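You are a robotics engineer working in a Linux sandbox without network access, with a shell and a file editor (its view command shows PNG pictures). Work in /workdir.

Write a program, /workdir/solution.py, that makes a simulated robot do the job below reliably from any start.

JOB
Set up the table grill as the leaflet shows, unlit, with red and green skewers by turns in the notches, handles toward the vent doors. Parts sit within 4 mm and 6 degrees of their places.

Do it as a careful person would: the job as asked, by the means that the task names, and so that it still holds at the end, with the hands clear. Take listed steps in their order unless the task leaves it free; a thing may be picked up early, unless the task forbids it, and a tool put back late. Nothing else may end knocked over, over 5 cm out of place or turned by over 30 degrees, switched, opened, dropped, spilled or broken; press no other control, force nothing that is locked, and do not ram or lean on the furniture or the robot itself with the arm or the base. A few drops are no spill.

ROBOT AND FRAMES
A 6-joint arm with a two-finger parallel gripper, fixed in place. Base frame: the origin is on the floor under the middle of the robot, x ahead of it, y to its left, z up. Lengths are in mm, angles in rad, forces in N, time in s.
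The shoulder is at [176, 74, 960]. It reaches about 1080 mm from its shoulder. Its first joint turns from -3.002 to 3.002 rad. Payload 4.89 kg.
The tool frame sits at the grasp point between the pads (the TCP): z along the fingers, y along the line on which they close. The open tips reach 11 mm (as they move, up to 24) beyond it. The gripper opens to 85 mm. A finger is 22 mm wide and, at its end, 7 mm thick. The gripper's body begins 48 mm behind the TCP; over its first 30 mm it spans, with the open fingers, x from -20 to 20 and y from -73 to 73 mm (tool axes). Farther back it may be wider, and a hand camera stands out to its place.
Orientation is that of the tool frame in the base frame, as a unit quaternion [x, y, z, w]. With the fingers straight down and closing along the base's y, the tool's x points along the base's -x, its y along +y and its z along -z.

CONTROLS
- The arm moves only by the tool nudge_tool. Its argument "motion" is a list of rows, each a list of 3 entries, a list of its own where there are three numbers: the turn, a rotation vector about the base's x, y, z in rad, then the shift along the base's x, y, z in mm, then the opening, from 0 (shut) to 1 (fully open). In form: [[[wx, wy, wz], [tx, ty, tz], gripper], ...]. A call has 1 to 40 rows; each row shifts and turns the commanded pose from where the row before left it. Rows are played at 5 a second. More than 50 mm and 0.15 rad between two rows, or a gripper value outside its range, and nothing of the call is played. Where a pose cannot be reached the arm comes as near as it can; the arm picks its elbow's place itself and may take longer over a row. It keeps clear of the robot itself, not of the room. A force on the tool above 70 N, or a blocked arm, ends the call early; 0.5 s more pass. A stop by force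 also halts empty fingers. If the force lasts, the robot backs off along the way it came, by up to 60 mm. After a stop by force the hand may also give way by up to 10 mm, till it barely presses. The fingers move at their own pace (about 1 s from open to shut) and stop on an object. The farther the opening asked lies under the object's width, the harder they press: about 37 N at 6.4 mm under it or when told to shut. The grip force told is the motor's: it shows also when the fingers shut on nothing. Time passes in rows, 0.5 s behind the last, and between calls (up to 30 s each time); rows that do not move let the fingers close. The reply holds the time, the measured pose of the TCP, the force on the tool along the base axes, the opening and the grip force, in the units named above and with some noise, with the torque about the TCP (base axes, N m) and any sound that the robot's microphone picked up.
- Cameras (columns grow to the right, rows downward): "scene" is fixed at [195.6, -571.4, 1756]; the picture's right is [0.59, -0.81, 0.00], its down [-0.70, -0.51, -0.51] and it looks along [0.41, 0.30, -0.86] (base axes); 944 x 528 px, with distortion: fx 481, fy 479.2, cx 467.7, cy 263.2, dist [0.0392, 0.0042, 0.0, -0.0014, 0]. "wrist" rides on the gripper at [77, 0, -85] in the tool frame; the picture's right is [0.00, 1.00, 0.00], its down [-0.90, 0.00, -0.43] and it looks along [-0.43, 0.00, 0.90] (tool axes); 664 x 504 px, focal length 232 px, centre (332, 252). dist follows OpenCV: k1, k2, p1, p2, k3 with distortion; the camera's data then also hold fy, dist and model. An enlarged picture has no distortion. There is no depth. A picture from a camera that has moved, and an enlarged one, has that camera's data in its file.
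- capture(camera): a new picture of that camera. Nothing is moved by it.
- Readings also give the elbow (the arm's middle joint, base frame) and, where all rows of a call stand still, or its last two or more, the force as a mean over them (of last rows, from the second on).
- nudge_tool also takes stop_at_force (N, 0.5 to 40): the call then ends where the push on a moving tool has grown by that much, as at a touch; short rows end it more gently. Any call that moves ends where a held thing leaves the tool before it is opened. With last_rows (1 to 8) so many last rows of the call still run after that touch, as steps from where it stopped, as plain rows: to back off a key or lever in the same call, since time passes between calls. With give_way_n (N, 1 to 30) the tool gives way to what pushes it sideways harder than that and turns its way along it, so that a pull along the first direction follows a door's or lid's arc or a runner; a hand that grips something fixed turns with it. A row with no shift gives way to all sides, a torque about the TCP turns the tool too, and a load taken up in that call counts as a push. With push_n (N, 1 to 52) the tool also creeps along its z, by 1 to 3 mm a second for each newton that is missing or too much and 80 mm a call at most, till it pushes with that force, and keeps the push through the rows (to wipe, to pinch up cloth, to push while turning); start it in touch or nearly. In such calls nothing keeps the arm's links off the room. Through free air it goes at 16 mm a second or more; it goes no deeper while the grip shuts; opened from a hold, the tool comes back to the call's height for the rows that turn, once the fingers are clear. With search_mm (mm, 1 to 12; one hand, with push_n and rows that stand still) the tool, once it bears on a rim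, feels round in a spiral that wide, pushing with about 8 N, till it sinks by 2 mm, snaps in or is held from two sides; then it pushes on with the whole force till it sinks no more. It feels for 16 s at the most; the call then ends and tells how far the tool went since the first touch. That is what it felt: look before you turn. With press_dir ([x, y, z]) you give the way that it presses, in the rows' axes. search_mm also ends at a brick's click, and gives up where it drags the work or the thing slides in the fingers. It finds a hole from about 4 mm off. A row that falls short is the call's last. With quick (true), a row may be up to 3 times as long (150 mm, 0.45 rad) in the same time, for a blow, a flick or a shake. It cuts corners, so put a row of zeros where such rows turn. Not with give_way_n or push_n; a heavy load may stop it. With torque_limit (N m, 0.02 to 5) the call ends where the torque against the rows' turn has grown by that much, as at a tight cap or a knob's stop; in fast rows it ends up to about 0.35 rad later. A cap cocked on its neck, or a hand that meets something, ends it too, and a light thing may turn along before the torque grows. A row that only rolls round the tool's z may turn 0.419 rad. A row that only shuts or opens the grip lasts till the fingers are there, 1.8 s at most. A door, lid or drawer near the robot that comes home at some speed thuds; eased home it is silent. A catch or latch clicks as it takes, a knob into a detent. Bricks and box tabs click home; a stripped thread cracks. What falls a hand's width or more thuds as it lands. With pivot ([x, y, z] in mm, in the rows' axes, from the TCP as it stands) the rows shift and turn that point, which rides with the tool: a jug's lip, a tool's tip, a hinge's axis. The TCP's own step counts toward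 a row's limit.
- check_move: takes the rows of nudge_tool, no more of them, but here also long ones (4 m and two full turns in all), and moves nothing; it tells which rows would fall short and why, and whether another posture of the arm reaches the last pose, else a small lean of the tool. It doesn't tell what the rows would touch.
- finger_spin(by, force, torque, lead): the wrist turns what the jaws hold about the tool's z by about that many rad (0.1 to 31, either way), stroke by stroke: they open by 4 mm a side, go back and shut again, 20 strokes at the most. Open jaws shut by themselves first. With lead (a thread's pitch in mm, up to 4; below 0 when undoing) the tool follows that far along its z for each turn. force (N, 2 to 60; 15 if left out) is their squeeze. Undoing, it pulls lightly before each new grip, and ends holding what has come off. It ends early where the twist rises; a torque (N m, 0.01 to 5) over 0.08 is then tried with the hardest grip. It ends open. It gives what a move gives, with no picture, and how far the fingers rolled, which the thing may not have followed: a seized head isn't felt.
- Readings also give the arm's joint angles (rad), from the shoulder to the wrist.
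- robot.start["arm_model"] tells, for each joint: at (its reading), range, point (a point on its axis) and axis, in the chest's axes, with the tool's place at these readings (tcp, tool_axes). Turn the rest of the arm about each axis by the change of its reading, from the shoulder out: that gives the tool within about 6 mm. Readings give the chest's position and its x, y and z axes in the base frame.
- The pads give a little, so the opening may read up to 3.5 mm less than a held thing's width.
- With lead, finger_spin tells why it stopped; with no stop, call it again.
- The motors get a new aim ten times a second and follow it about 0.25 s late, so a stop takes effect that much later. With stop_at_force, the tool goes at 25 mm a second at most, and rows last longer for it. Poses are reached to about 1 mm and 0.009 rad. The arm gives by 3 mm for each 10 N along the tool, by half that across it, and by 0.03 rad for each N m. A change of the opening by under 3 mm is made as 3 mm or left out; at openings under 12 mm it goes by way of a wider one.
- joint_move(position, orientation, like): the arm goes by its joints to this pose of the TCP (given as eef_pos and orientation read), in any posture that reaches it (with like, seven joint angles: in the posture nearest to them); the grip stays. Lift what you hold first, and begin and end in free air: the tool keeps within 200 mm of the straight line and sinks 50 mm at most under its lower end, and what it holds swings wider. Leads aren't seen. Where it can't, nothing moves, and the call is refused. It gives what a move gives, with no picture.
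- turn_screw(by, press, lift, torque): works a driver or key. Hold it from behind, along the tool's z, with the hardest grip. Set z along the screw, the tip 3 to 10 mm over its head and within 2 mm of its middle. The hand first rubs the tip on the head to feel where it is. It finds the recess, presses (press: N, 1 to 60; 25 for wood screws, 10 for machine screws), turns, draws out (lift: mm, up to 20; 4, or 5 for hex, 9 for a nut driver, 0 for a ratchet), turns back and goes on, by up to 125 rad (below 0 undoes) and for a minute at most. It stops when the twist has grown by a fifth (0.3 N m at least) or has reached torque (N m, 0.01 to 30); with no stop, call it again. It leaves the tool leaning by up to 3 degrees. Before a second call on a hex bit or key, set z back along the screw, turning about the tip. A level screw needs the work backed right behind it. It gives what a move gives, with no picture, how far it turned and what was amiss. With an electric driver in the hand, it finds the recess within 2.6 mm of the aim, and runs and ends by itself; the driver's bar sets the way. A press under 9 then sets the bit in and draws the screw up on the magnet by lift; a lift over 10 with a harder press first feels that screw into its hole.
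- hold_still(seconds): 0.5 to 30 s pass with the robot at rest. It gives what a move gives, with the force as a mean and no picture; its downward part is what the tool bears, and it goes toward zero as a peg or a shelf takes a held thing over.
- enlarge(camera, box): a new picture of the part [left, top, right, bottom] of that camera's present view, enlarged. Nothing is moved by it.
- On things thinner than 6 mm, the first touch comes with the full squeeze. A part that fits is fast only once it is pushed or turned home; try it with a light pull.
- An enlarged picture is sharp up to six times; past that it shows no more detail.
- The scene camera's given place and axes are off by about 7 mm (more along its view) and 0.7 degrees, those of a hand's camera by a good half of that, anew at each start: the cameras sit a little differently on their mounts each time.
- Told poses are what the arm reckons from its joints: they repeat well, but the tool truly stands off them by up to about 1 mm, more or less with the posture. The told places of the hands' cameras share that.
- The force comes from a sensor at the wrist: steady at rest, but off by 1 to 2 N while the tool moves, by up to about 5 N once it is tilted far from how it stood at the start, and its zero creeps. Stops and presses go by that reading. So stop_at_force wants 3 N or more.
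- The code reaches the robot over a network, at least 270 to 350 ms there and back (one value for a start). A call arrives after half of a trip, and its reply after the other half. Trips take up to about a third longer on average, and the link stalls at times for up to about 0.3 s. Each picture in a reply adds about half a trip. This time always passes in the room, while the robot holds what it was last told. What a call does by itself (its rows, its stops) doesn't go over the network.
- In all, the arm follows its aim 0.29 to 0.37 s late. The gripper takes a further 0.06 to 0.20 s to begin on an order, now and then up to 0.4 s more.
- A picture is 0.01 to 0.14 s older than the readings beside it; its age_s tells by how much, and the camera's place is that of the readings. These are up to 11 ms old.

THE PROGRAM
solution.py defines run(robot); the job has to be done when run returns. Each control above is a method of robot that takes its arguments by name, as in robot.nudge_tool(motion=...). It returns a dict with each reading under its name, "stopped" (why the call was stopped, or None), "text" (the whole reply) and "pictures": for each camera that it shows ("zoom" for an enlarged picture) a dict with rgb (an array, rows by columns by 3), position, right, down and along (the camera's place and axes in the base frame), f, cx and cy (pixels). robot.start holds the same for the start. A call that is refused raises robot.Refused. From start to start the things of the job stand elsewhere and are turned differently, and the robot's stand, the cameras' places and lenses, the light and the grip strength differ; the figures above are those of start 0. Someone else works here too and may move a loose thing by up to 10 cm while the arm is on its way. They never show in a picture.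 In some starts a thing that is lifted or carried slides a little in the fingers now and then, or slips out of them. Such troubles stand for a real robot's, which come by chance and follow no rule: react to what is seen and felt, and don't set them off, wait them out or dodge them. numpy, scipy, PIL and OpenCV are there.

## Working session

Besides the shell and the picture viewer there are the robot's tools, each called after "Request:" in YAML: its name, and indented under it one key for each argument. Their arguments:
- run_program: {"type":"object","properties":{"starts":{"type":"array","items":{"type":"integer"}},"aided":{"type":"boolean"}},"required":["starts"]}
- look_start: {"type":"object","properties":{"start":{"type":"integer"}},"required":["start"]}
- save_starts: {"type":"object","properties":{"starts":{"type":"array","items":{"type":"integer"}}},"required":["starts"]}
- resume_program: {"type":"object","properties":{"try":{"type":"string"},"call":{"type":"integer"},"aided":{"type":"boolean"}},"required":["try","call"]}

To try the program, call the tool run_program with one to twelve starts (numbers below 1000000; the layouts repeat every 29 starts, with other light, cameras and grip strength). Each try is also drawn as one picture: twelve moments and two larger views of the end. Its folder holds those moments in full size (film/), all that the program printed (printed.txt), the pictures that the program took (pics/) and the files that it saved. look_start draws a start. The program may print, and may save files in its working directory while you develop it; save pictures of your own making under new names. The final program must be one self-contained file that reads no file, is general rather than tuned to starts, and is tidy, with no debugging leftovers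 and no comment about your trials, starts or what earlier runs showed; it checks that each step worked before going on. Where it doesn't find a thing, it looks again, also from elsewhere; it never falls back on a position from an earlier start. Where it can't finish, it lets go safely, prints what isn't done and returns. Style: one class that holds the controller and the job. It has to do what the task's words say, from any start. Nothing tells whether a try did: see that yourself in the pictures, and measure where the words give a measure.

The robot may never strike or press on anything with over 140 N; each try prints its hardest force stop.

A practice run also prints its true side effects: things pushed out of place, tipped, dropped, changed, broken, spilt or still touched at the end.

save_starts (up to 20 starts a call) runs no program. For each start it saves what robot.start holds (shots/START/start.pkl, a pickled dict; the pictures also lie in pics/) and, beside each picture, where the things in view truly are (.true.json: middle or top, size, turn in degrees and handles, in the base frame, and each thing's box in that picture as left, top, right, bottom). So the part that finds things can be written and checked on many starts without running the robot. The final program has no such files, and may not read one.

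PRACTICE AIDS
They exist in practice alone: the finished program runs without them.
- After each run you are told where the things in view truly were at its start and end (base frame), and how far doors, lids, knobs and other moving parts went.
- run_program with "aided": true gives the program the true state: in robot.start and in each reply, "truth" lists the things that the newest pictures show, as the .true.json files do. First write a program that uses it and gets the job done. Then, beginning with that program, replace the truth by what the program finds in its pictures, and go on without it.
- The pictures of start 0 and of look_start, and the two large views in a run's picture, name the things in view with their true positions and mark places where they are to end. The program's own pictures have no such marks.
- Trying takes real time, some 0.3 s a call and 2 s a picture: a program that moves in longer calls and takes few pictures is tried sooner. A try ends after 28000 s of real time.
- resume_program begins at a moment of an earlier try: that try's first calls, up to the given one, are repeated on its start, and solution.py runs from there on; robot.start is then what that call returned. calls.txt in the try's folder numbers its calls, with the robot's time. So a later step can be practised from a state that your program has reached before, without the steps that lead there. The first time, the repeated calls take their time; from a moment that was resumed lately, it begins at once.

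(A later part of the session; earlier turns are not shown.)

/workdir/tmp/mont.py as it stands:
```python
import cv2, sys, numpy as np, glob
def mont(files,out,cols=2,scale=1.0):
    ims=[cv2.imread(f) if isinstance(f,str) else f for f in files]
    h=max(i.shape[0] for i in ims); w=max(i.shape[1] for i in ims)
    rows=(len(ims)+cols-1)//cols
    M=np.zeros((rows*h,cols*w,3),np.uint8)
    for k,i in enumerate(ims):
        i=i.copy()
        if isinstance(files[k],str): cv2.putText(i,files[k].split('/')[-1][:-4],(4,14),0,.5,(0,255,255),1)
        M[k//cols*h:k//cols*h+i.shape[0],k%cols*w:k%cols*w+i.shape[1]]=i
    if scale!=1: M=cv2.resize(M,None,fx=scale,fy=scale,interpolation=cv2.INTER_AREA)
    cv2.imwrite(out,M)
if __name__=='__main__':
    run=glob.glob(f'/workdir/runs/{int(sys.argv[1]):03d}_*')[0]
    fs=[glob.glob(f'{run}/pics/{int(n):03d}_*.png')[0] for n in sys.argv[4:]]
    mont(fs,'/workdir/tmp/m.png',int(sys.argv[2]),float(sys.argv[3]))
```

View /workdir/tmp/a.png

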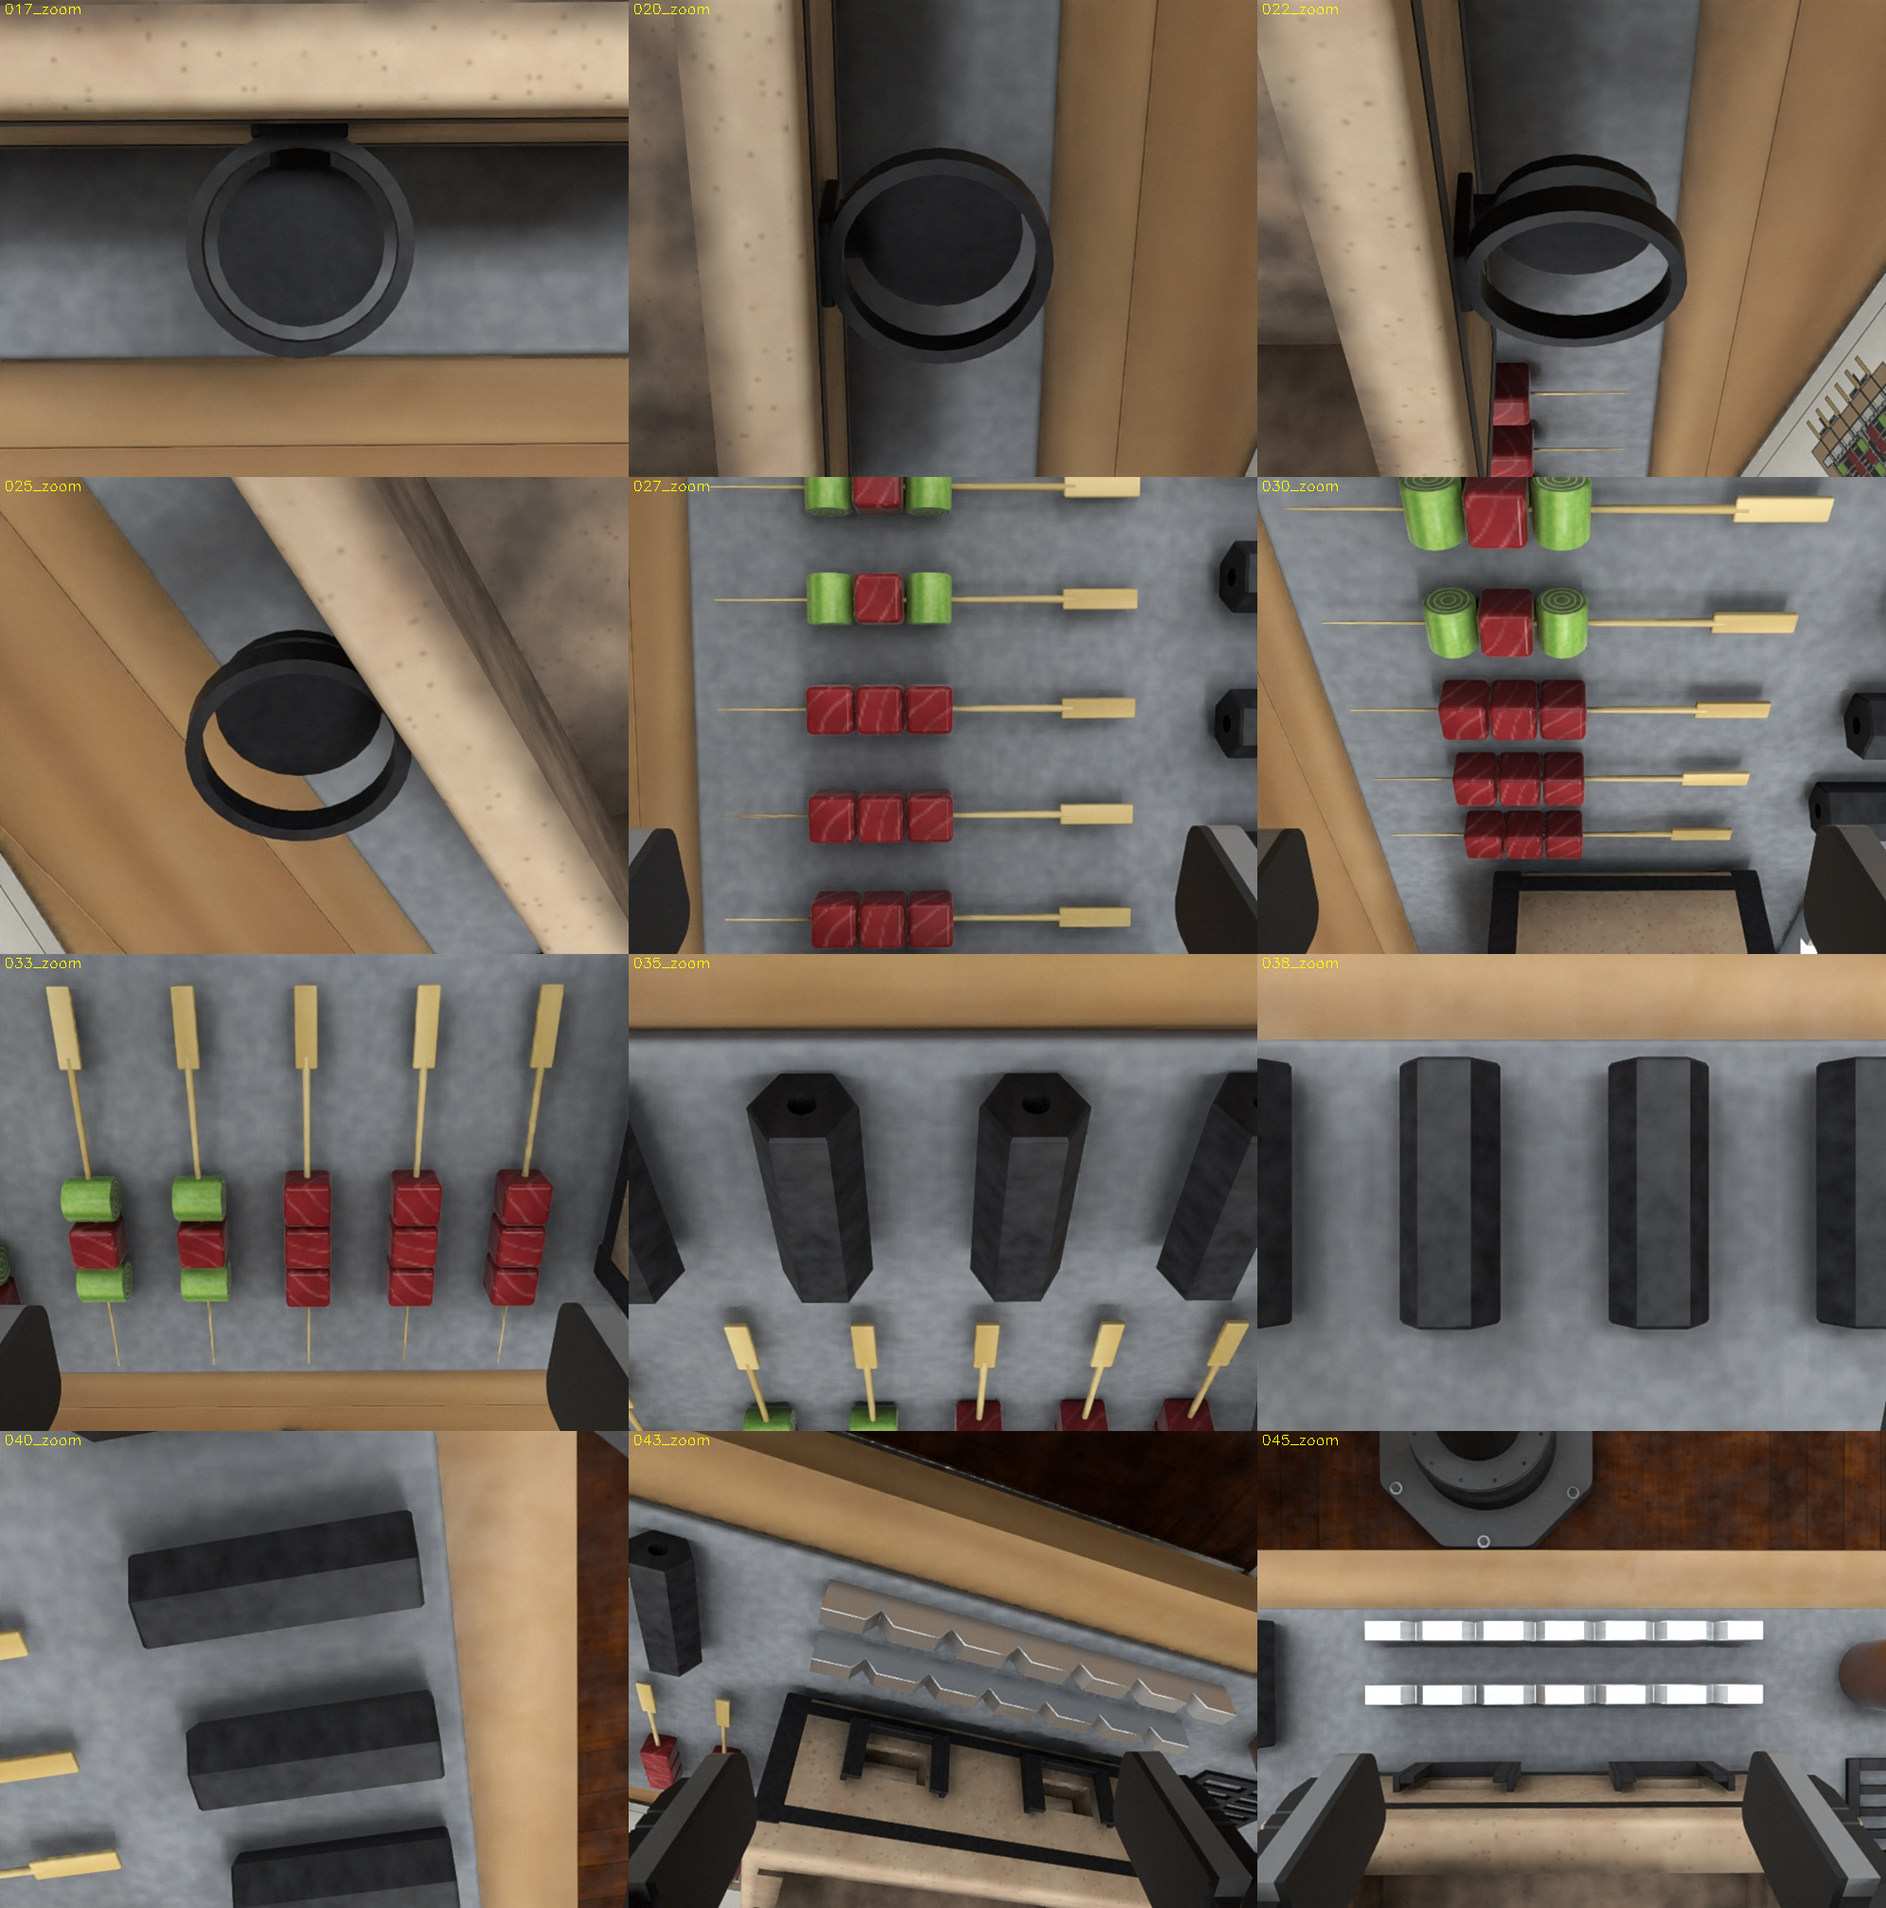

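View /workdir/tmp/b.png

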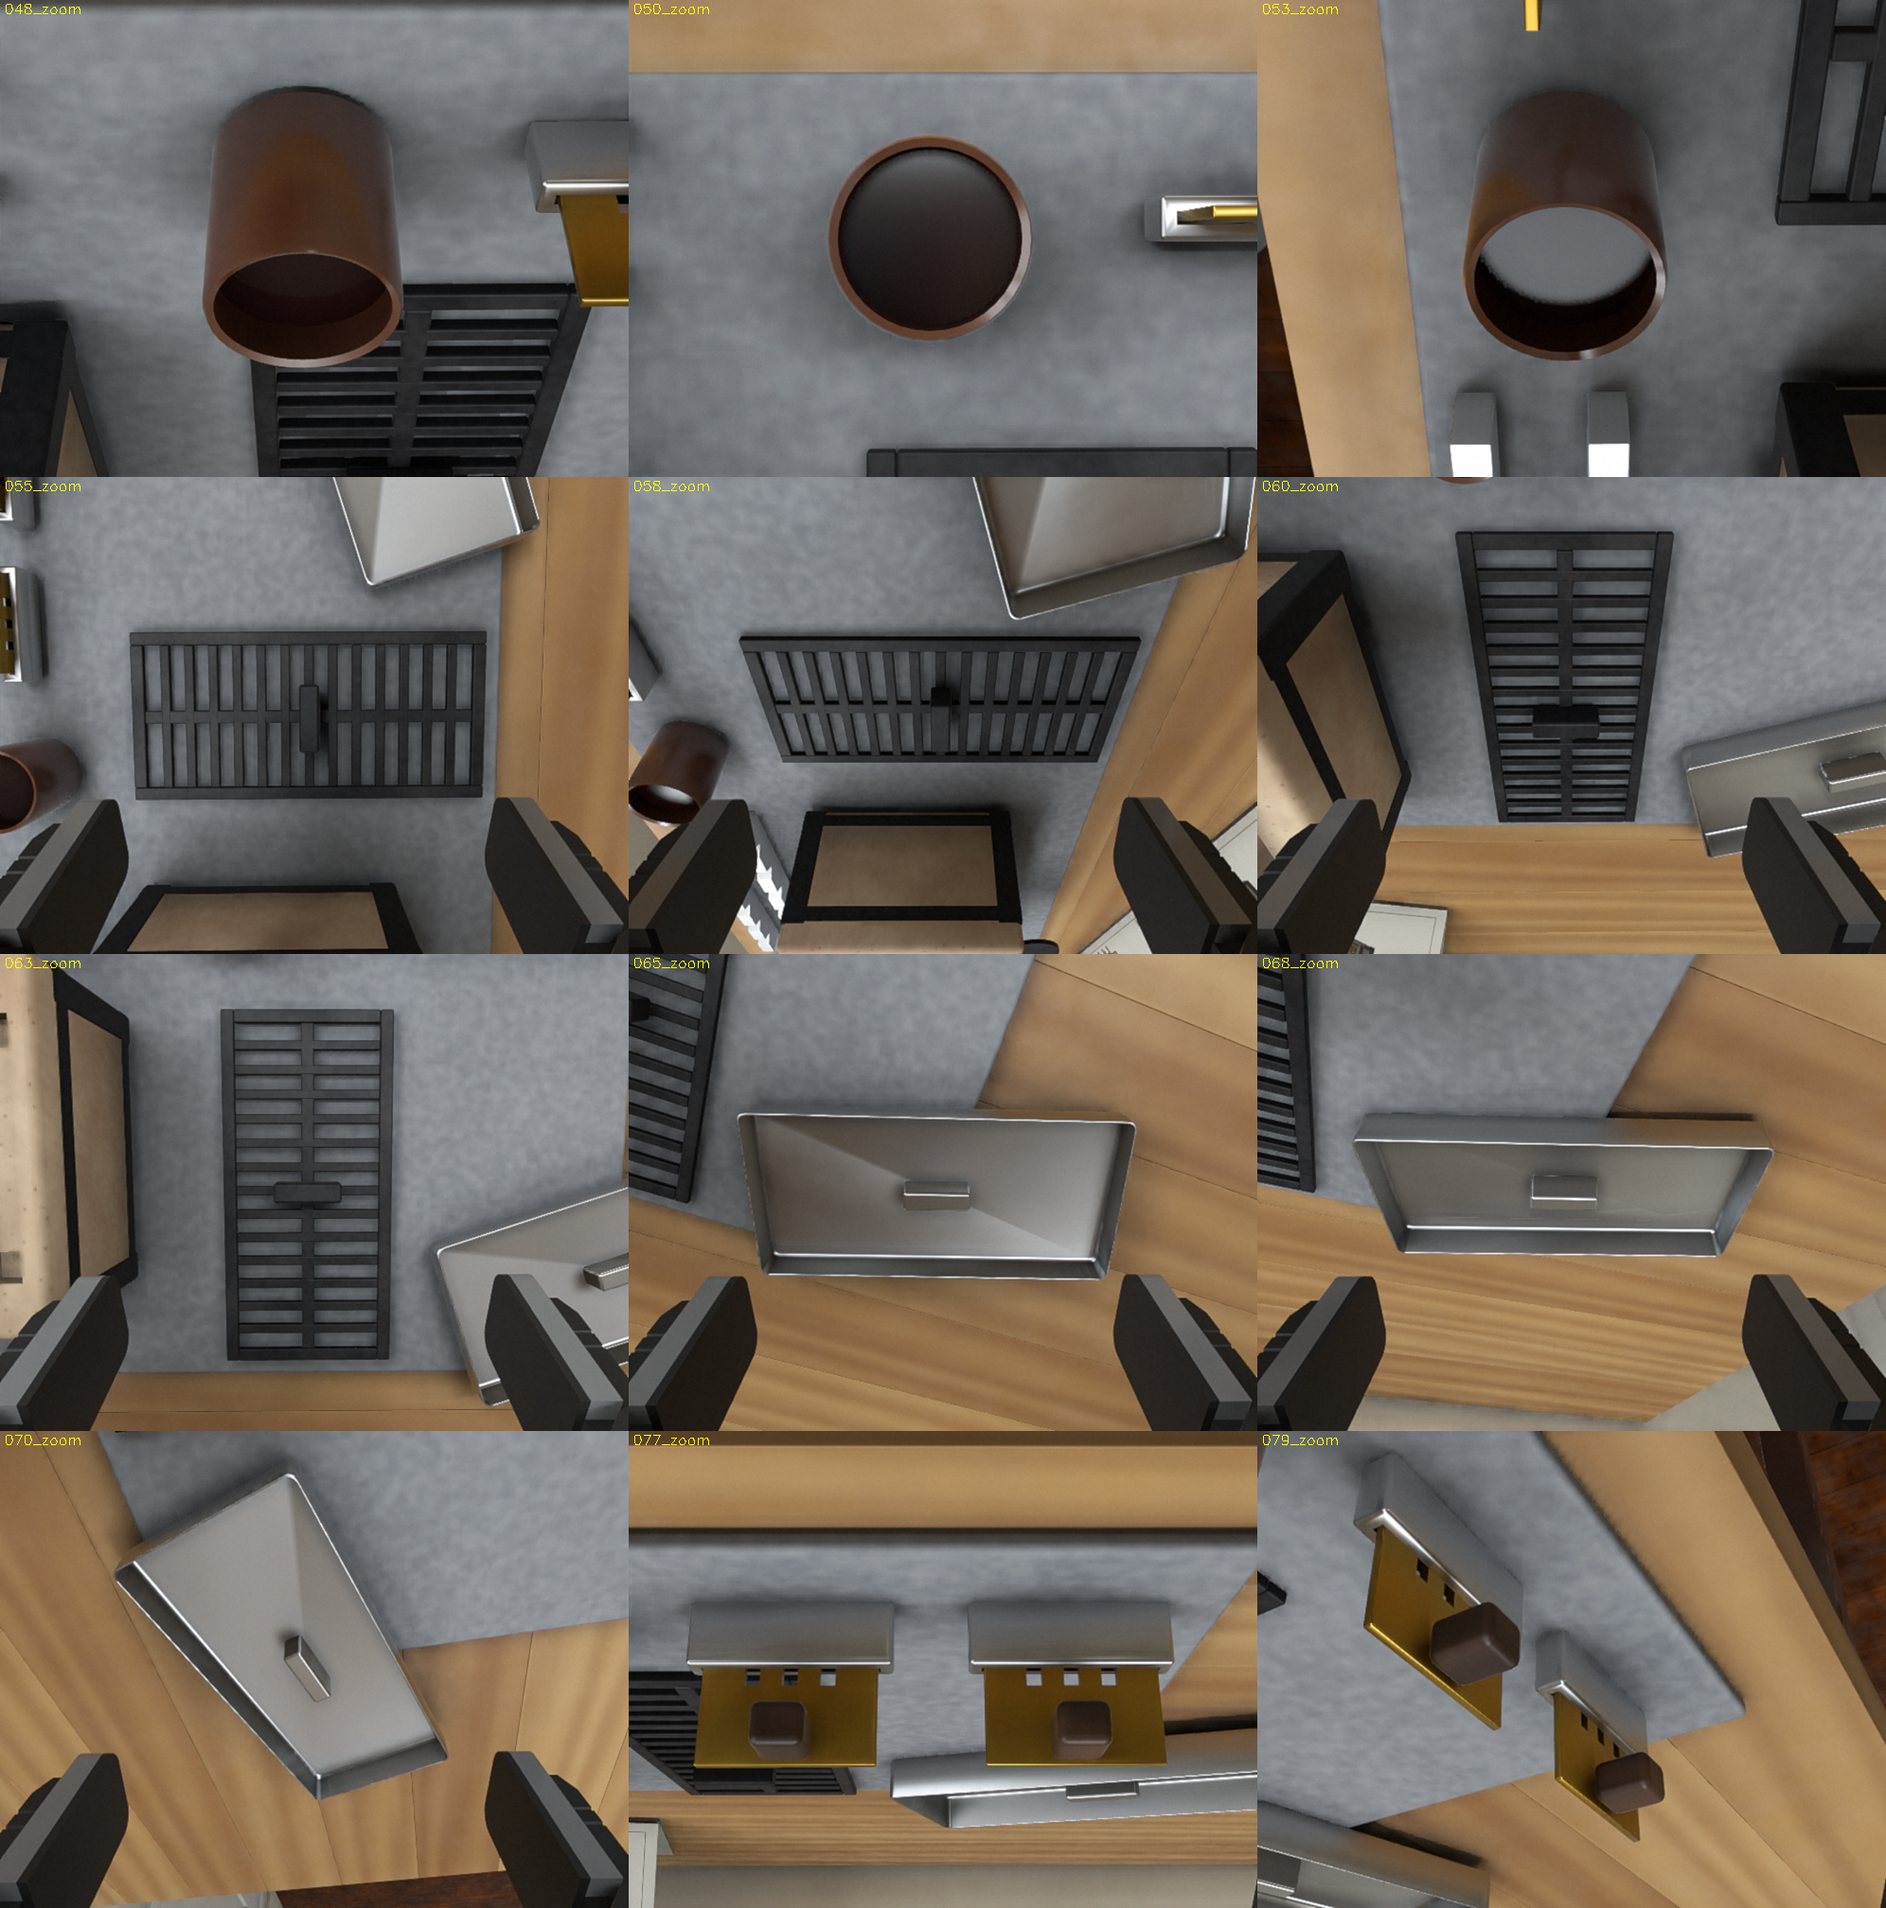

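View /workdir/tmp/m.png

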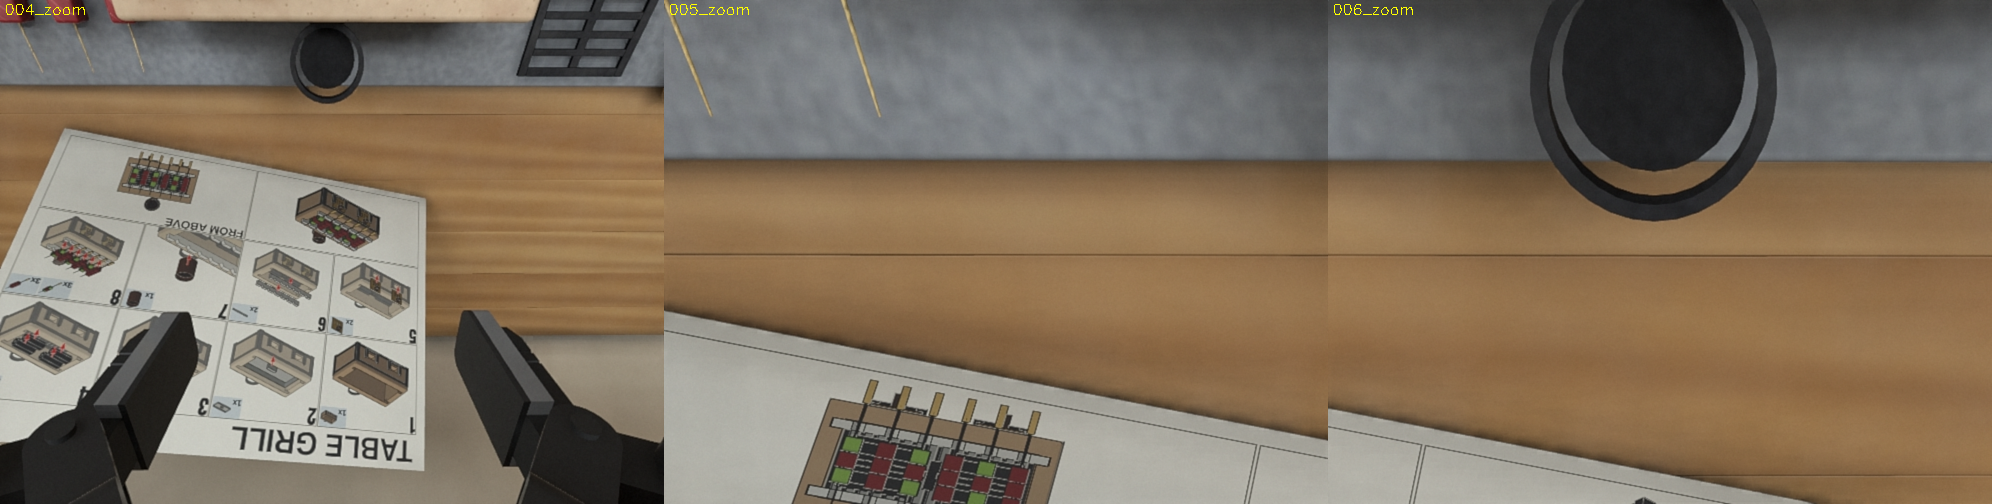

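```bash
cd /workdir
cat > tmp/meas.py <<'E'
import numpy as np, cv2, json, glob
from types import SimpleNamespace as NS
from scipy.spatial.transform import Rotation as Rot
from scipy.optimize import least_squares
def pose(R=np.eye(3),p=(0,0,0)):
    T=np.eye(4); T[:3,:3]=R; T[:3,3]=p; return T
def tw(x): return pose(Rot.from_rotvec(np.array(x[3:6])/100).as_matrix(),x[:3])
def ap(T,p): return np.asarray(p)@T[:3,:3].T+T[:3,3]
inv=np.linalg.inv
def load(run,n):
    f=glob.glob(f'/workdir/runs/{run:03d}_*/pics/{n:03d}_*.png')[0]
    c=json.load(open(f[:-4]+'.json'))
    U,_,V=np.linalg.svd(np.c_[c['right'],c['down'],c['along']])
    rgb=cv2.imread(f)
    return NS(name=f'{run}_{n}',told=pose(U@V,c['position']),f=c['f'],c=np.array([c['cx'],c['cy']])-.5,bgr=rgb,img=cv2.GaussianBlur(rgb.astype(np.float32),(0,0),.8))
def proj(v,T,p):
    q=ap(inv(T),p); return q[...,:2]/q[...,2:]*v.f+v.c
def box(x0,x1,y0,y1,z0,z1): return np.array([[x0,y0,z0],[x1,y1,z1]],float)
def hidden(p,eye,boxes):
    h=np.zeros(len(p),bool); d=eye-p
    for b in boxes:
        with np.errstate(all='ignore'):
            t0=(b[0]+.4-p)/d; t1=(b[1]-.4-p)/d
        h|=np.maximum(np.minimum(t0,t1).max(1),0)<np.minimum(np.maximum(t0,t1).min(1),1)
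    return h
def search(v,uv,n,r):
    s=np.arange(-r-2,r+2.1,.5); t=n[:,::-1]*[1,-1]
    prof=0
    for k in (-2,0,2):
        g=(uv[:,None]+s[None,:,None]*n[:,None]+k*t[:,None]).astype(np.float32)
        prof=prof+cv2.remap(v.img,g[...,0],g[...,1],cv2.INTER_LINEAR,borderMode=cv2.BORDER_REPLICATE)/3
    g=np.linalg.norm(prof[:,2:]-prof[:,:-2],axis=2); s=s[1:-1]
    pk=(g[:,1:-1]>=g[:,2:])&(g[:,1:-1]>=g[:,:-2])
    sc=np.where(pk,g[:,1:-1]**.6*np.exp(-(s[1:-1]/r)**2),0)
    k=sc.argmax(1)+1; i=np.arange(len(g)); a,b,c=g[i,k-1],g[i,k],g[i,k+1]
    return s[k]+.5*np.clip(.5*(a-c)/np.minimum(a-2*b+c,-1e-6),-.5,.5),b*(sc.max(1)>0)
def fingers(v,uv):
    q=(uv-v.c)/v.f*231.6
    return (q[:,1]>35)&(abs(q[:,0])>78)
def seg(a,b,n=8):
    a,b=np.array(a,float),np.array(b,float); t=(np.arange(n)+.5)/n*.9+.05
    return np.c_[a+t[:,None]*(b-a),np.tile((b-a)/np.linalg.norm(b-a),(n,1))]
def rect(x0,x1,y0,y1,z,n=8):
    c=[(x0,y0,z),(x1,y0,z),(x1,y1,z),(x0,y1,z)]
    return np.vstack([seg(c[i],c[(i+1)%4],n) for i in range(4)])
def circ(c,r,n=32):
    a=np.arange(n)*2*np.pi/n
    return np.c_[c[0]+r*np.cos(a),c[1]+r*np.sin(a),c[2]+0*a,-np.sin(a),np.cos(a),0*a]
def fit(model,P,free,views,ranges,verbose=True,prior=30):
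    """model(P)->(edges in world, T_obj, boxes, fix)"""
    P=dict(P); x0=np.array([P[k] for k in free],float)
    for r in ranges:
        E,T,boxes,fix=model(P); obs=[]
        for v in views:
            C=inv(T)@v.told@fix
            uv=proj(v,C,E[:,:3]); d=proj(v,C,E[:,:3]+E[:,3:]*.5)-uv; L=np.linalg.norm(d,axis=1); n=d[:,::-1]*[1,-1]/L[:,None]
            z=ap(inv(C),E[:,:3])[:,2]
            ok=(z>20)&(uv>4).all(1)&(uv<[660,500]).all(1)&~hidden(E[:,:3],C[:3,3],boxes)&~fingers(v,uv)&(L*z/v.f>.15)
            i=np.flatnonzero(ok)
            if len(i)==0: continue
            off,g=search(v,uv[i],n[i],max(2,r*v.f/np.median(z[i])))
            k=g>4; i=i[k]
            obs.append((v,i,uv[i]+off[k,None]*n[i],n[i],z[i]/v.f*np.minimum(g[k]/20,1)**.5))
        def res(x):
            E,T,_,fix=model(P|dict(zip(free,x)))
            return np.concatenate([((proj(v,inv(T)@v.told@fix,E[i,:3])-q)*n).sum(1)*w for v,i,q,n,w in obs]+[(x-x0)/prior])
        s=least_squares(res,[P[k] for k in free],loss='cauchy',f_scale=max(.3,r/4),max_nfev=15)
        P.update(zip(free,s.x))
    if verbose:
        print({k:round(float(P[k]),2) for k in free},'n',len(s.fun),'med',np.median(abs(s.fun)).round(3))
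    return P
def draw(model,P,views,out='/workdir/tmp/m.png',cols=3):
    from mont import mont
    E,T,boxes,fix=model(P); ims=[]
    for v in views:
        C=inv(T)@v.told@fix; im=(255*(v.bgr/255)**.65).astype(np.uint8)
        for u in proj(v,C,E[~hidden(E[:,:3],C[:3,3],boxes),:3]):
            if abs(u).max()<2000: cv2.circle(im,tuple((u*16).astype(int)),18,(0,255,0),-1,cv2.LINE_AA,4)
        ims.append(im)
    mont(ims,out,cols)
def ortho(v,C,o,ex,ey,xr,yr,s=4,grid=10):
    xs=np.arange(xr[0],xr[1],1/s); ys=np.arange(yr[1],yr[0],-1/s)
    g=proj(v,C,np.array(o)+xs[None,:,None]*np.array(ex)+ys[:,None,None]*np.array(ey)).astype(np.float32)
    im=cv2.remap((255*(v.bgr/255)**.6).astype(np.uint8),g[...,0],g[...,1],cv2.INTER_CUBIC)
    for x in range(int(np.ceil(xr[0]/grid))*grid,int(xr[1]),grid):
        for y in range(int(np.ceil(yr[0]/grid))*grid,int(yr[1]),grid):
            cv2.circle(im,(int((x-xr[0])*s),int((yr[1]-y)*s)),1,(0,255,0),-1)
        cv2.putText(im,str(x),(int((x-xr[0])*s)-8,10),0,.35,(0,255,255),1)
    for y in range(int(np.ceil(yr[0]/grid))*grid,int(yr[1]),grid): cv2.putText(im,str(y),(0,int((yr[1]-y)*s)+3),0,.35,(0,255,255),1)
    return im
G0=pose(Rot.from_euler('z',-135,degrees=True).as_matrix(),[580,-339,748])@pose(p=[0,-25,0])
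def vec(P,k): return [P[k+str(i)] for i in range(6)]
E
cat > tmp/c1.py <<'E'
from meas import *
import pickle
V=[load(4,n) for n in (3,6,9,12,15,17,20,25,27)]+[load(5,n) for n in (17,20,22,25)]
def model(P):
    a,b=P['a'],P['b']
    E=np.vstack([seg((-a,s*b,110),(a,s*b,110),30) for s in(-1,1)]+[seg((s*a,-36,110),(s*a,36,110),14) for s in (-1,1)]+[rect(-P['A'],P['A'],-P['B'],P['B'],P['Z'],20)])
    return E,G0@tw(vec(P,'g')),[box(-134,134,-76,-56,0,108),box(-134,134,56,76,0,108),box(-134,-113,-76,76,0,108),box(113,134,-76,76,0,108)],tw(vec(P,'c'))
P={k+str(i):0 for k in 'gc' for i in range(6)}|dict(a=111,b=54,A=134,B=76,Z=109)
P=fit(model,P,['g0','g1','g2','g5']+['c%d'%i for i in range(6)],V,[8,6,4,3])
P=fit(model,P,['g0','g1','g2','g5','a','b','A','B','Z']+['c%d'%i for i in range(6)],V,[3,2,1.5,1])
pickle.dump(P,open('P.pkl','wb'))
draw(model,P,V[:6])
from mont import mont
_,T,_,fix=model(P); C=lambda v:inv(T)@v.told@fix
v=load(4,22); a=ortho(v,C(v),(0,-77,0),(1,0,0),(0,0,1),(-145,-5),(-5,115),5)
b=ortho(v,C(v),(0,-86,0),(1,0,0),(0,0,1),(-145,-5),(-5,115),5)
v=load(4,25); c=ortho(v,C(v),(0,0,110),(1,0,0),(0,1,0),(-145,-5),(-140,-20),5)
v=load(5,83); d=ortho(v,C(v),(0,-77,0),(1,0,0),(0,0,1),(-145,-5),(-5,115),5)
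mont([a,b,c,d],'a.png',2)
E
cd tmp; python3 c1.py
```

```text
{'g0': 0.87, 'g1': 1.49, 'g2': 1.05, 'g5': -0.28, 'c0': 1.55, 'c1': 3.25, 'c2': 6.99, 'c3': 0.69, 'c4': 0.79, 'c5': 0.61} n 1315 med 0.289
{'g0': 0.79, 'g1': 1.42, 'g2': 1.32, 'g5': -0.54, 'a': 110.36, 'b': 53.9, 'A': 134.69, 'B': 77.12, 'Z': 107.35, 'c0': 1.77, 'c1': 3.79, 'c2': 6.48, 'c3': 0.86, 'c4': 0.73, 'c5': 0.81} n 1301 med 0.162
```

View /workdir/tmp/a.png

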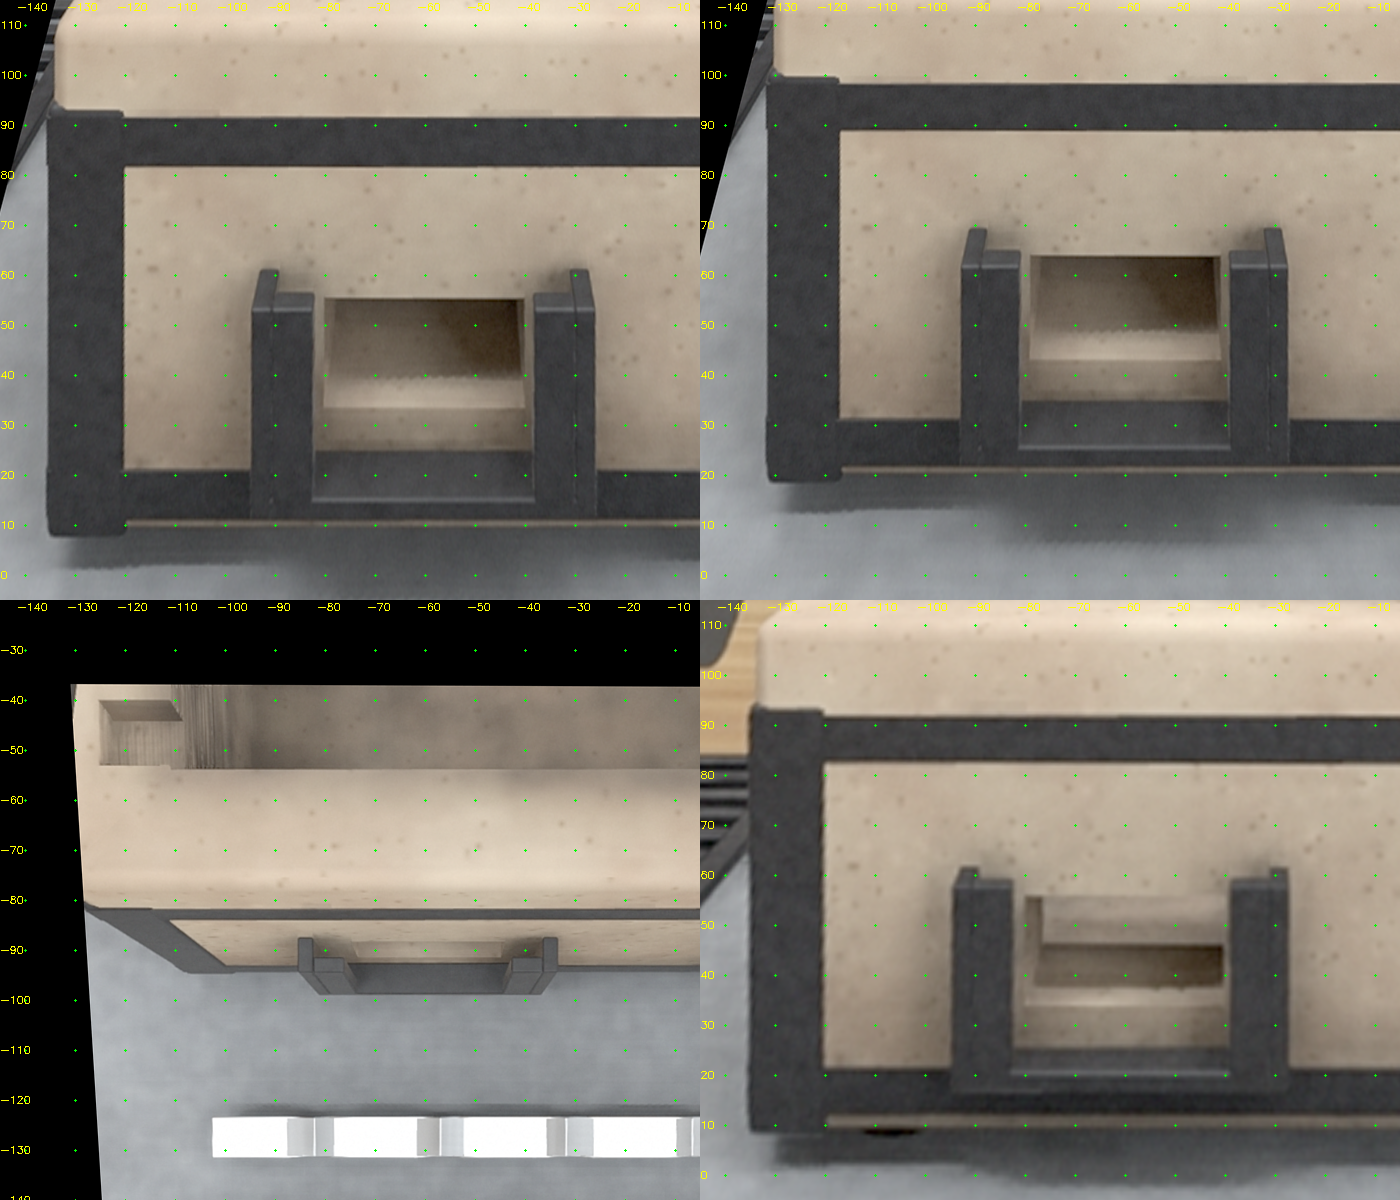

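```bash
cd /workdir/tmp; cat > c2.py <<'E'
from meas import *
import pickle
V=[load(4,n) for n in (3,6,9,12,15,17,20,22,25,27)]+[load(5,n) for n in (17,20,22,25,43,45,83,55,58,60,63,30)]
def model(P):
    p=NS(**P); E=[]; B=[box(-134,134,-77,-55,10,109),box(-134,134,55,77,10,109),box(-134,-126,-77,77,10,109),box(126,134,-77,77,10,109),box(-134,134,-77,77,8,28),
      box(-134,-112,-39,39,10,109),box(112,134,-39,39,10,109),box(-134,-112,-77,77,10,98),box(112,134,-77,77,10,98)]
    for s in (-1,1):
        E+=[seg((-p.a,s*p.b,110),(p.a,s*p.b,110),30),seg((s*p.a,-p.s0,110),(s*p.a,p.s0,110),14)]
        for z in (p.z1,p.z2,p.z3):
            E+=[seg((-118,s*p.W,z),(118,s*p.W,z),20),seg((s*p.L,-60,z),(s*p.L,60,z),10)]
        for t in (-1,1):
            E+=[seg((s*p.px,t*p.W,25),(s*p.px,t*p.W,80)),seg((s*p.L,t*p.py,25),(s*p.L,t*p.py,80))]
            E+=[seg((s*112,t*p.s0,110),(s*124,t*p.s0,110),3),seg((s*112,t*p.s1,110),(s*124,t*p.s1,110),3),seg((s*p.sx,t*41,110),(s*p.sx,t*52,110),3),seg((s*113,t*p.s0,p.sz),(s*124,t*p.s0,p.sz),3)]
            c=s*p.gx
            E+=[seg((c+t*p.go,-p.gy,p.gz),(c+t*p.go,-78,p.gz),3),seg((c+t*p.gi,-p.ly,p.gz),(c+t*p.gi,-78,p.gz),3),
                seg((c+t*p.li,-p.ly,p.gz),(c+t*p.gi,-p.ly,p.gz),3),seg((c+t*p.li,-p.gy,p.gz),(c+t*p.go,-p.gy,p.gz),3),
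                seg((c+t*p.go,-p.gy,25),(c+t*p.go,-p.gy,60),5),seg((c+t*p.li,-p.gy,30),(c+t*p.li,-p.gy,60),5),
                seg((c+t*p.gi,-p.W,p.gz),(c+t*p.go,-p.W,p.gz),2)]
            B+=[box(*sorted((c+t*p.gi,c+t*p.go)),-p.gy,-76,22,p.gz),box(*sorted((c+t*p.li,c+t*p.go)),-p.gy,-p.ly,22,p.gz)]
        E+=[seg((c-18,-p.W,p.wz),(c+18,-p.W,p.wz),6),seg((c-20,-p.W,p.bz),(c+20,-p.W,p.bz),6),seg((c-30,-p.gy,p.bz0),(c+30,-p.gy,p.bz0),6)]
        B+=[box(c-33,c+33,-p.gy,-76,22,p.bz)]
    E+=[circ((0,p.ry,p.rz),p.ro),circ((0,p.ry,p.rz),p.ri),circ((0,p.ry,p.dz),p.dr),rect(-p.fa,p.fa,-p.fb,p.fb,p.fz)]
    return np.vstack(E),G0@tw(vec(P,'g')),B,tw(vec(P,'c'))
P=pickle.load(open('P.pkl','rb'))
Q=dict(a=111,b=54,s0=40,s1=53,sx=125.3,sz=99,z1=92,z2=82,z3=22,W=77,L=135,px=121,py=63,gx=60,go=33.5,gi=29.5,li=22,gy=86,ly=83,gz=62,wz=56,bz=25.5,bz0=22,ry=107,rz=85,ro=29,ri=25,dz=56,dr=24,fa=111,fb=54,fz=30)
P|=Q
cg=['g0','g1','g2','g5']+['c%d'%i for i in range(6)]
P=fit(model,P,cg+['ry','rz','ro','ri','dz','dr','fz','sz','py','L','W'],V,[4,3,2])
P=fit(model,P,cg+list(Q),V,[2,1.5,1,.8])
pickle.dump(P,open('P2.pkl','wb'))
draw(model,P,[V[i] for i in (1,7,8,9,11,12)])
E
time python3 c2.py
```

```text
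{'g0': 0.83, 'g1': 1.39, 'g2': 1.19, 'g5': 0.06, 'c0': 1.22, 'c1': 2.77, 'c2': 6.46, 'c3': 0.58, 'c4': 0.89, 'c5': 0.33, 'ry': 107.28, 'rz': 85.8, 'ro': 28.01, 'ri': 23.95, 'dz': 64.05, 'dr': 22.61, 'fz': 28.19, 'sz': 100.49, 'py': 62.32, 'L': 135.79, 'W': 77.53} n 3948 med 0.256
{'g0': 0.72, 'g1': 1.41, 'g2': 1.2, 'g5': -0.03, 'c0': 1.09, 'c1': 2.82, 'c2': 6.87, 'c3': 0.61, 'c4': 0.92, 'c5': 0.38, 'a': 110.25, 'b': 53.91, 's0': 40.06, 's1': 53.0, 'sx': 124.07, 'sz': 100.2, 'z1': 91.83, 'z2': 81.9, 'z3': 21.81, 'W': 77.61, 'L': 135.72, 'px': 119.88, 'py': 62.2, 'gx': 60.04, 'go': 32.66, 'gi': 28.97, 'li': 21.03, 'gy': 86.41, 'ly': 82.65, 'gz': 61.64, 'wz': 55.96, 'bz': 26.04, 'bz0': 22.27, 'ry': 107.38, 'rz': 85.73, 'ro': 27.87, 'ri': 24.03, 'dz': 65.72, 'dr': 21.75, 'fa': 111.05, 'fb': 54.08, 'fz': 27.91} n 3917 med 0.177
real	0m6.269s
user	0m10.925s
sys	0m0.173s
```

View /workdir/tmp/m.png

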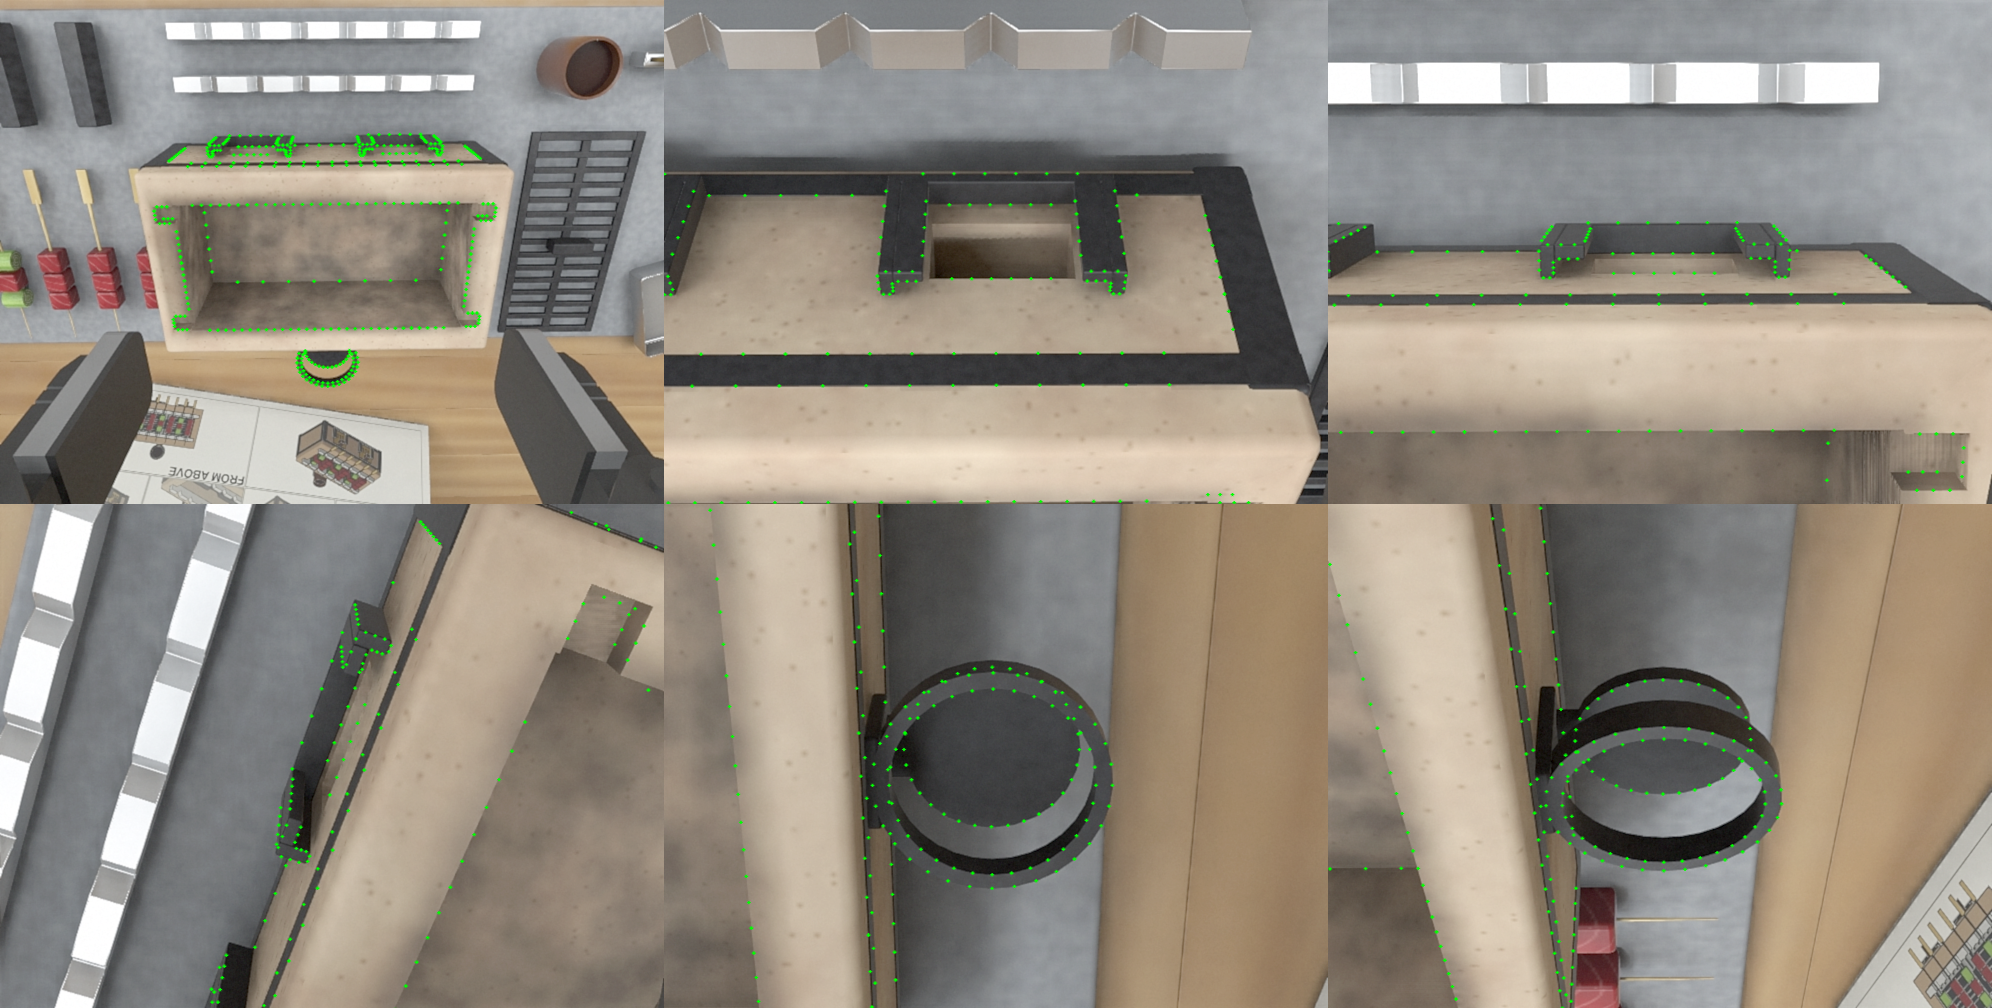

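```bash
cd /workdir/tmp; cat > c3.py <<'E'
from meas import *
import pickle
from mont import mont
P=pickle.load(open('P2.pkl','rb')); G=G0@tw(vec(P,'g')); fix=tw(vec(P,'c'))
C=lambda v:inv(G)@v.told@fix
X,Y,Z=np.eye(3)
def o(r,n,*a,**k):
    v=load(r,n); return ortho(v,C(v),*a,**k)
ims=[o(5,55,(0,0,5),Y,-X,(-90,140),(180,300),3), o(5,27,(0,0,10),Y,-X,(-70,160),(-340,-220),3),
o(5,77,(0,-147,0),X,Z,(-425,-255),(-15,75),4), o(4,32,(0,0,50),X,Y,(-380,-240),(-205,-133),5),
o(5,43,(0,-174,0),X,Z,(-135,35),(-40,50),4), o(5,45,(0,0,22),X,Y,(-135,35),(-200,-110),4),
o(5,60,(-245,0,0),Y,Z,(-50,100),(-30,50),4.5),o(5,68,(-435,74,0),(.951,.309,0),Z,(-75,75),(-30,50),4.5)]
mont(ims,'a.png',2)
E
python3 c3.py
```

```text
(no output)
```

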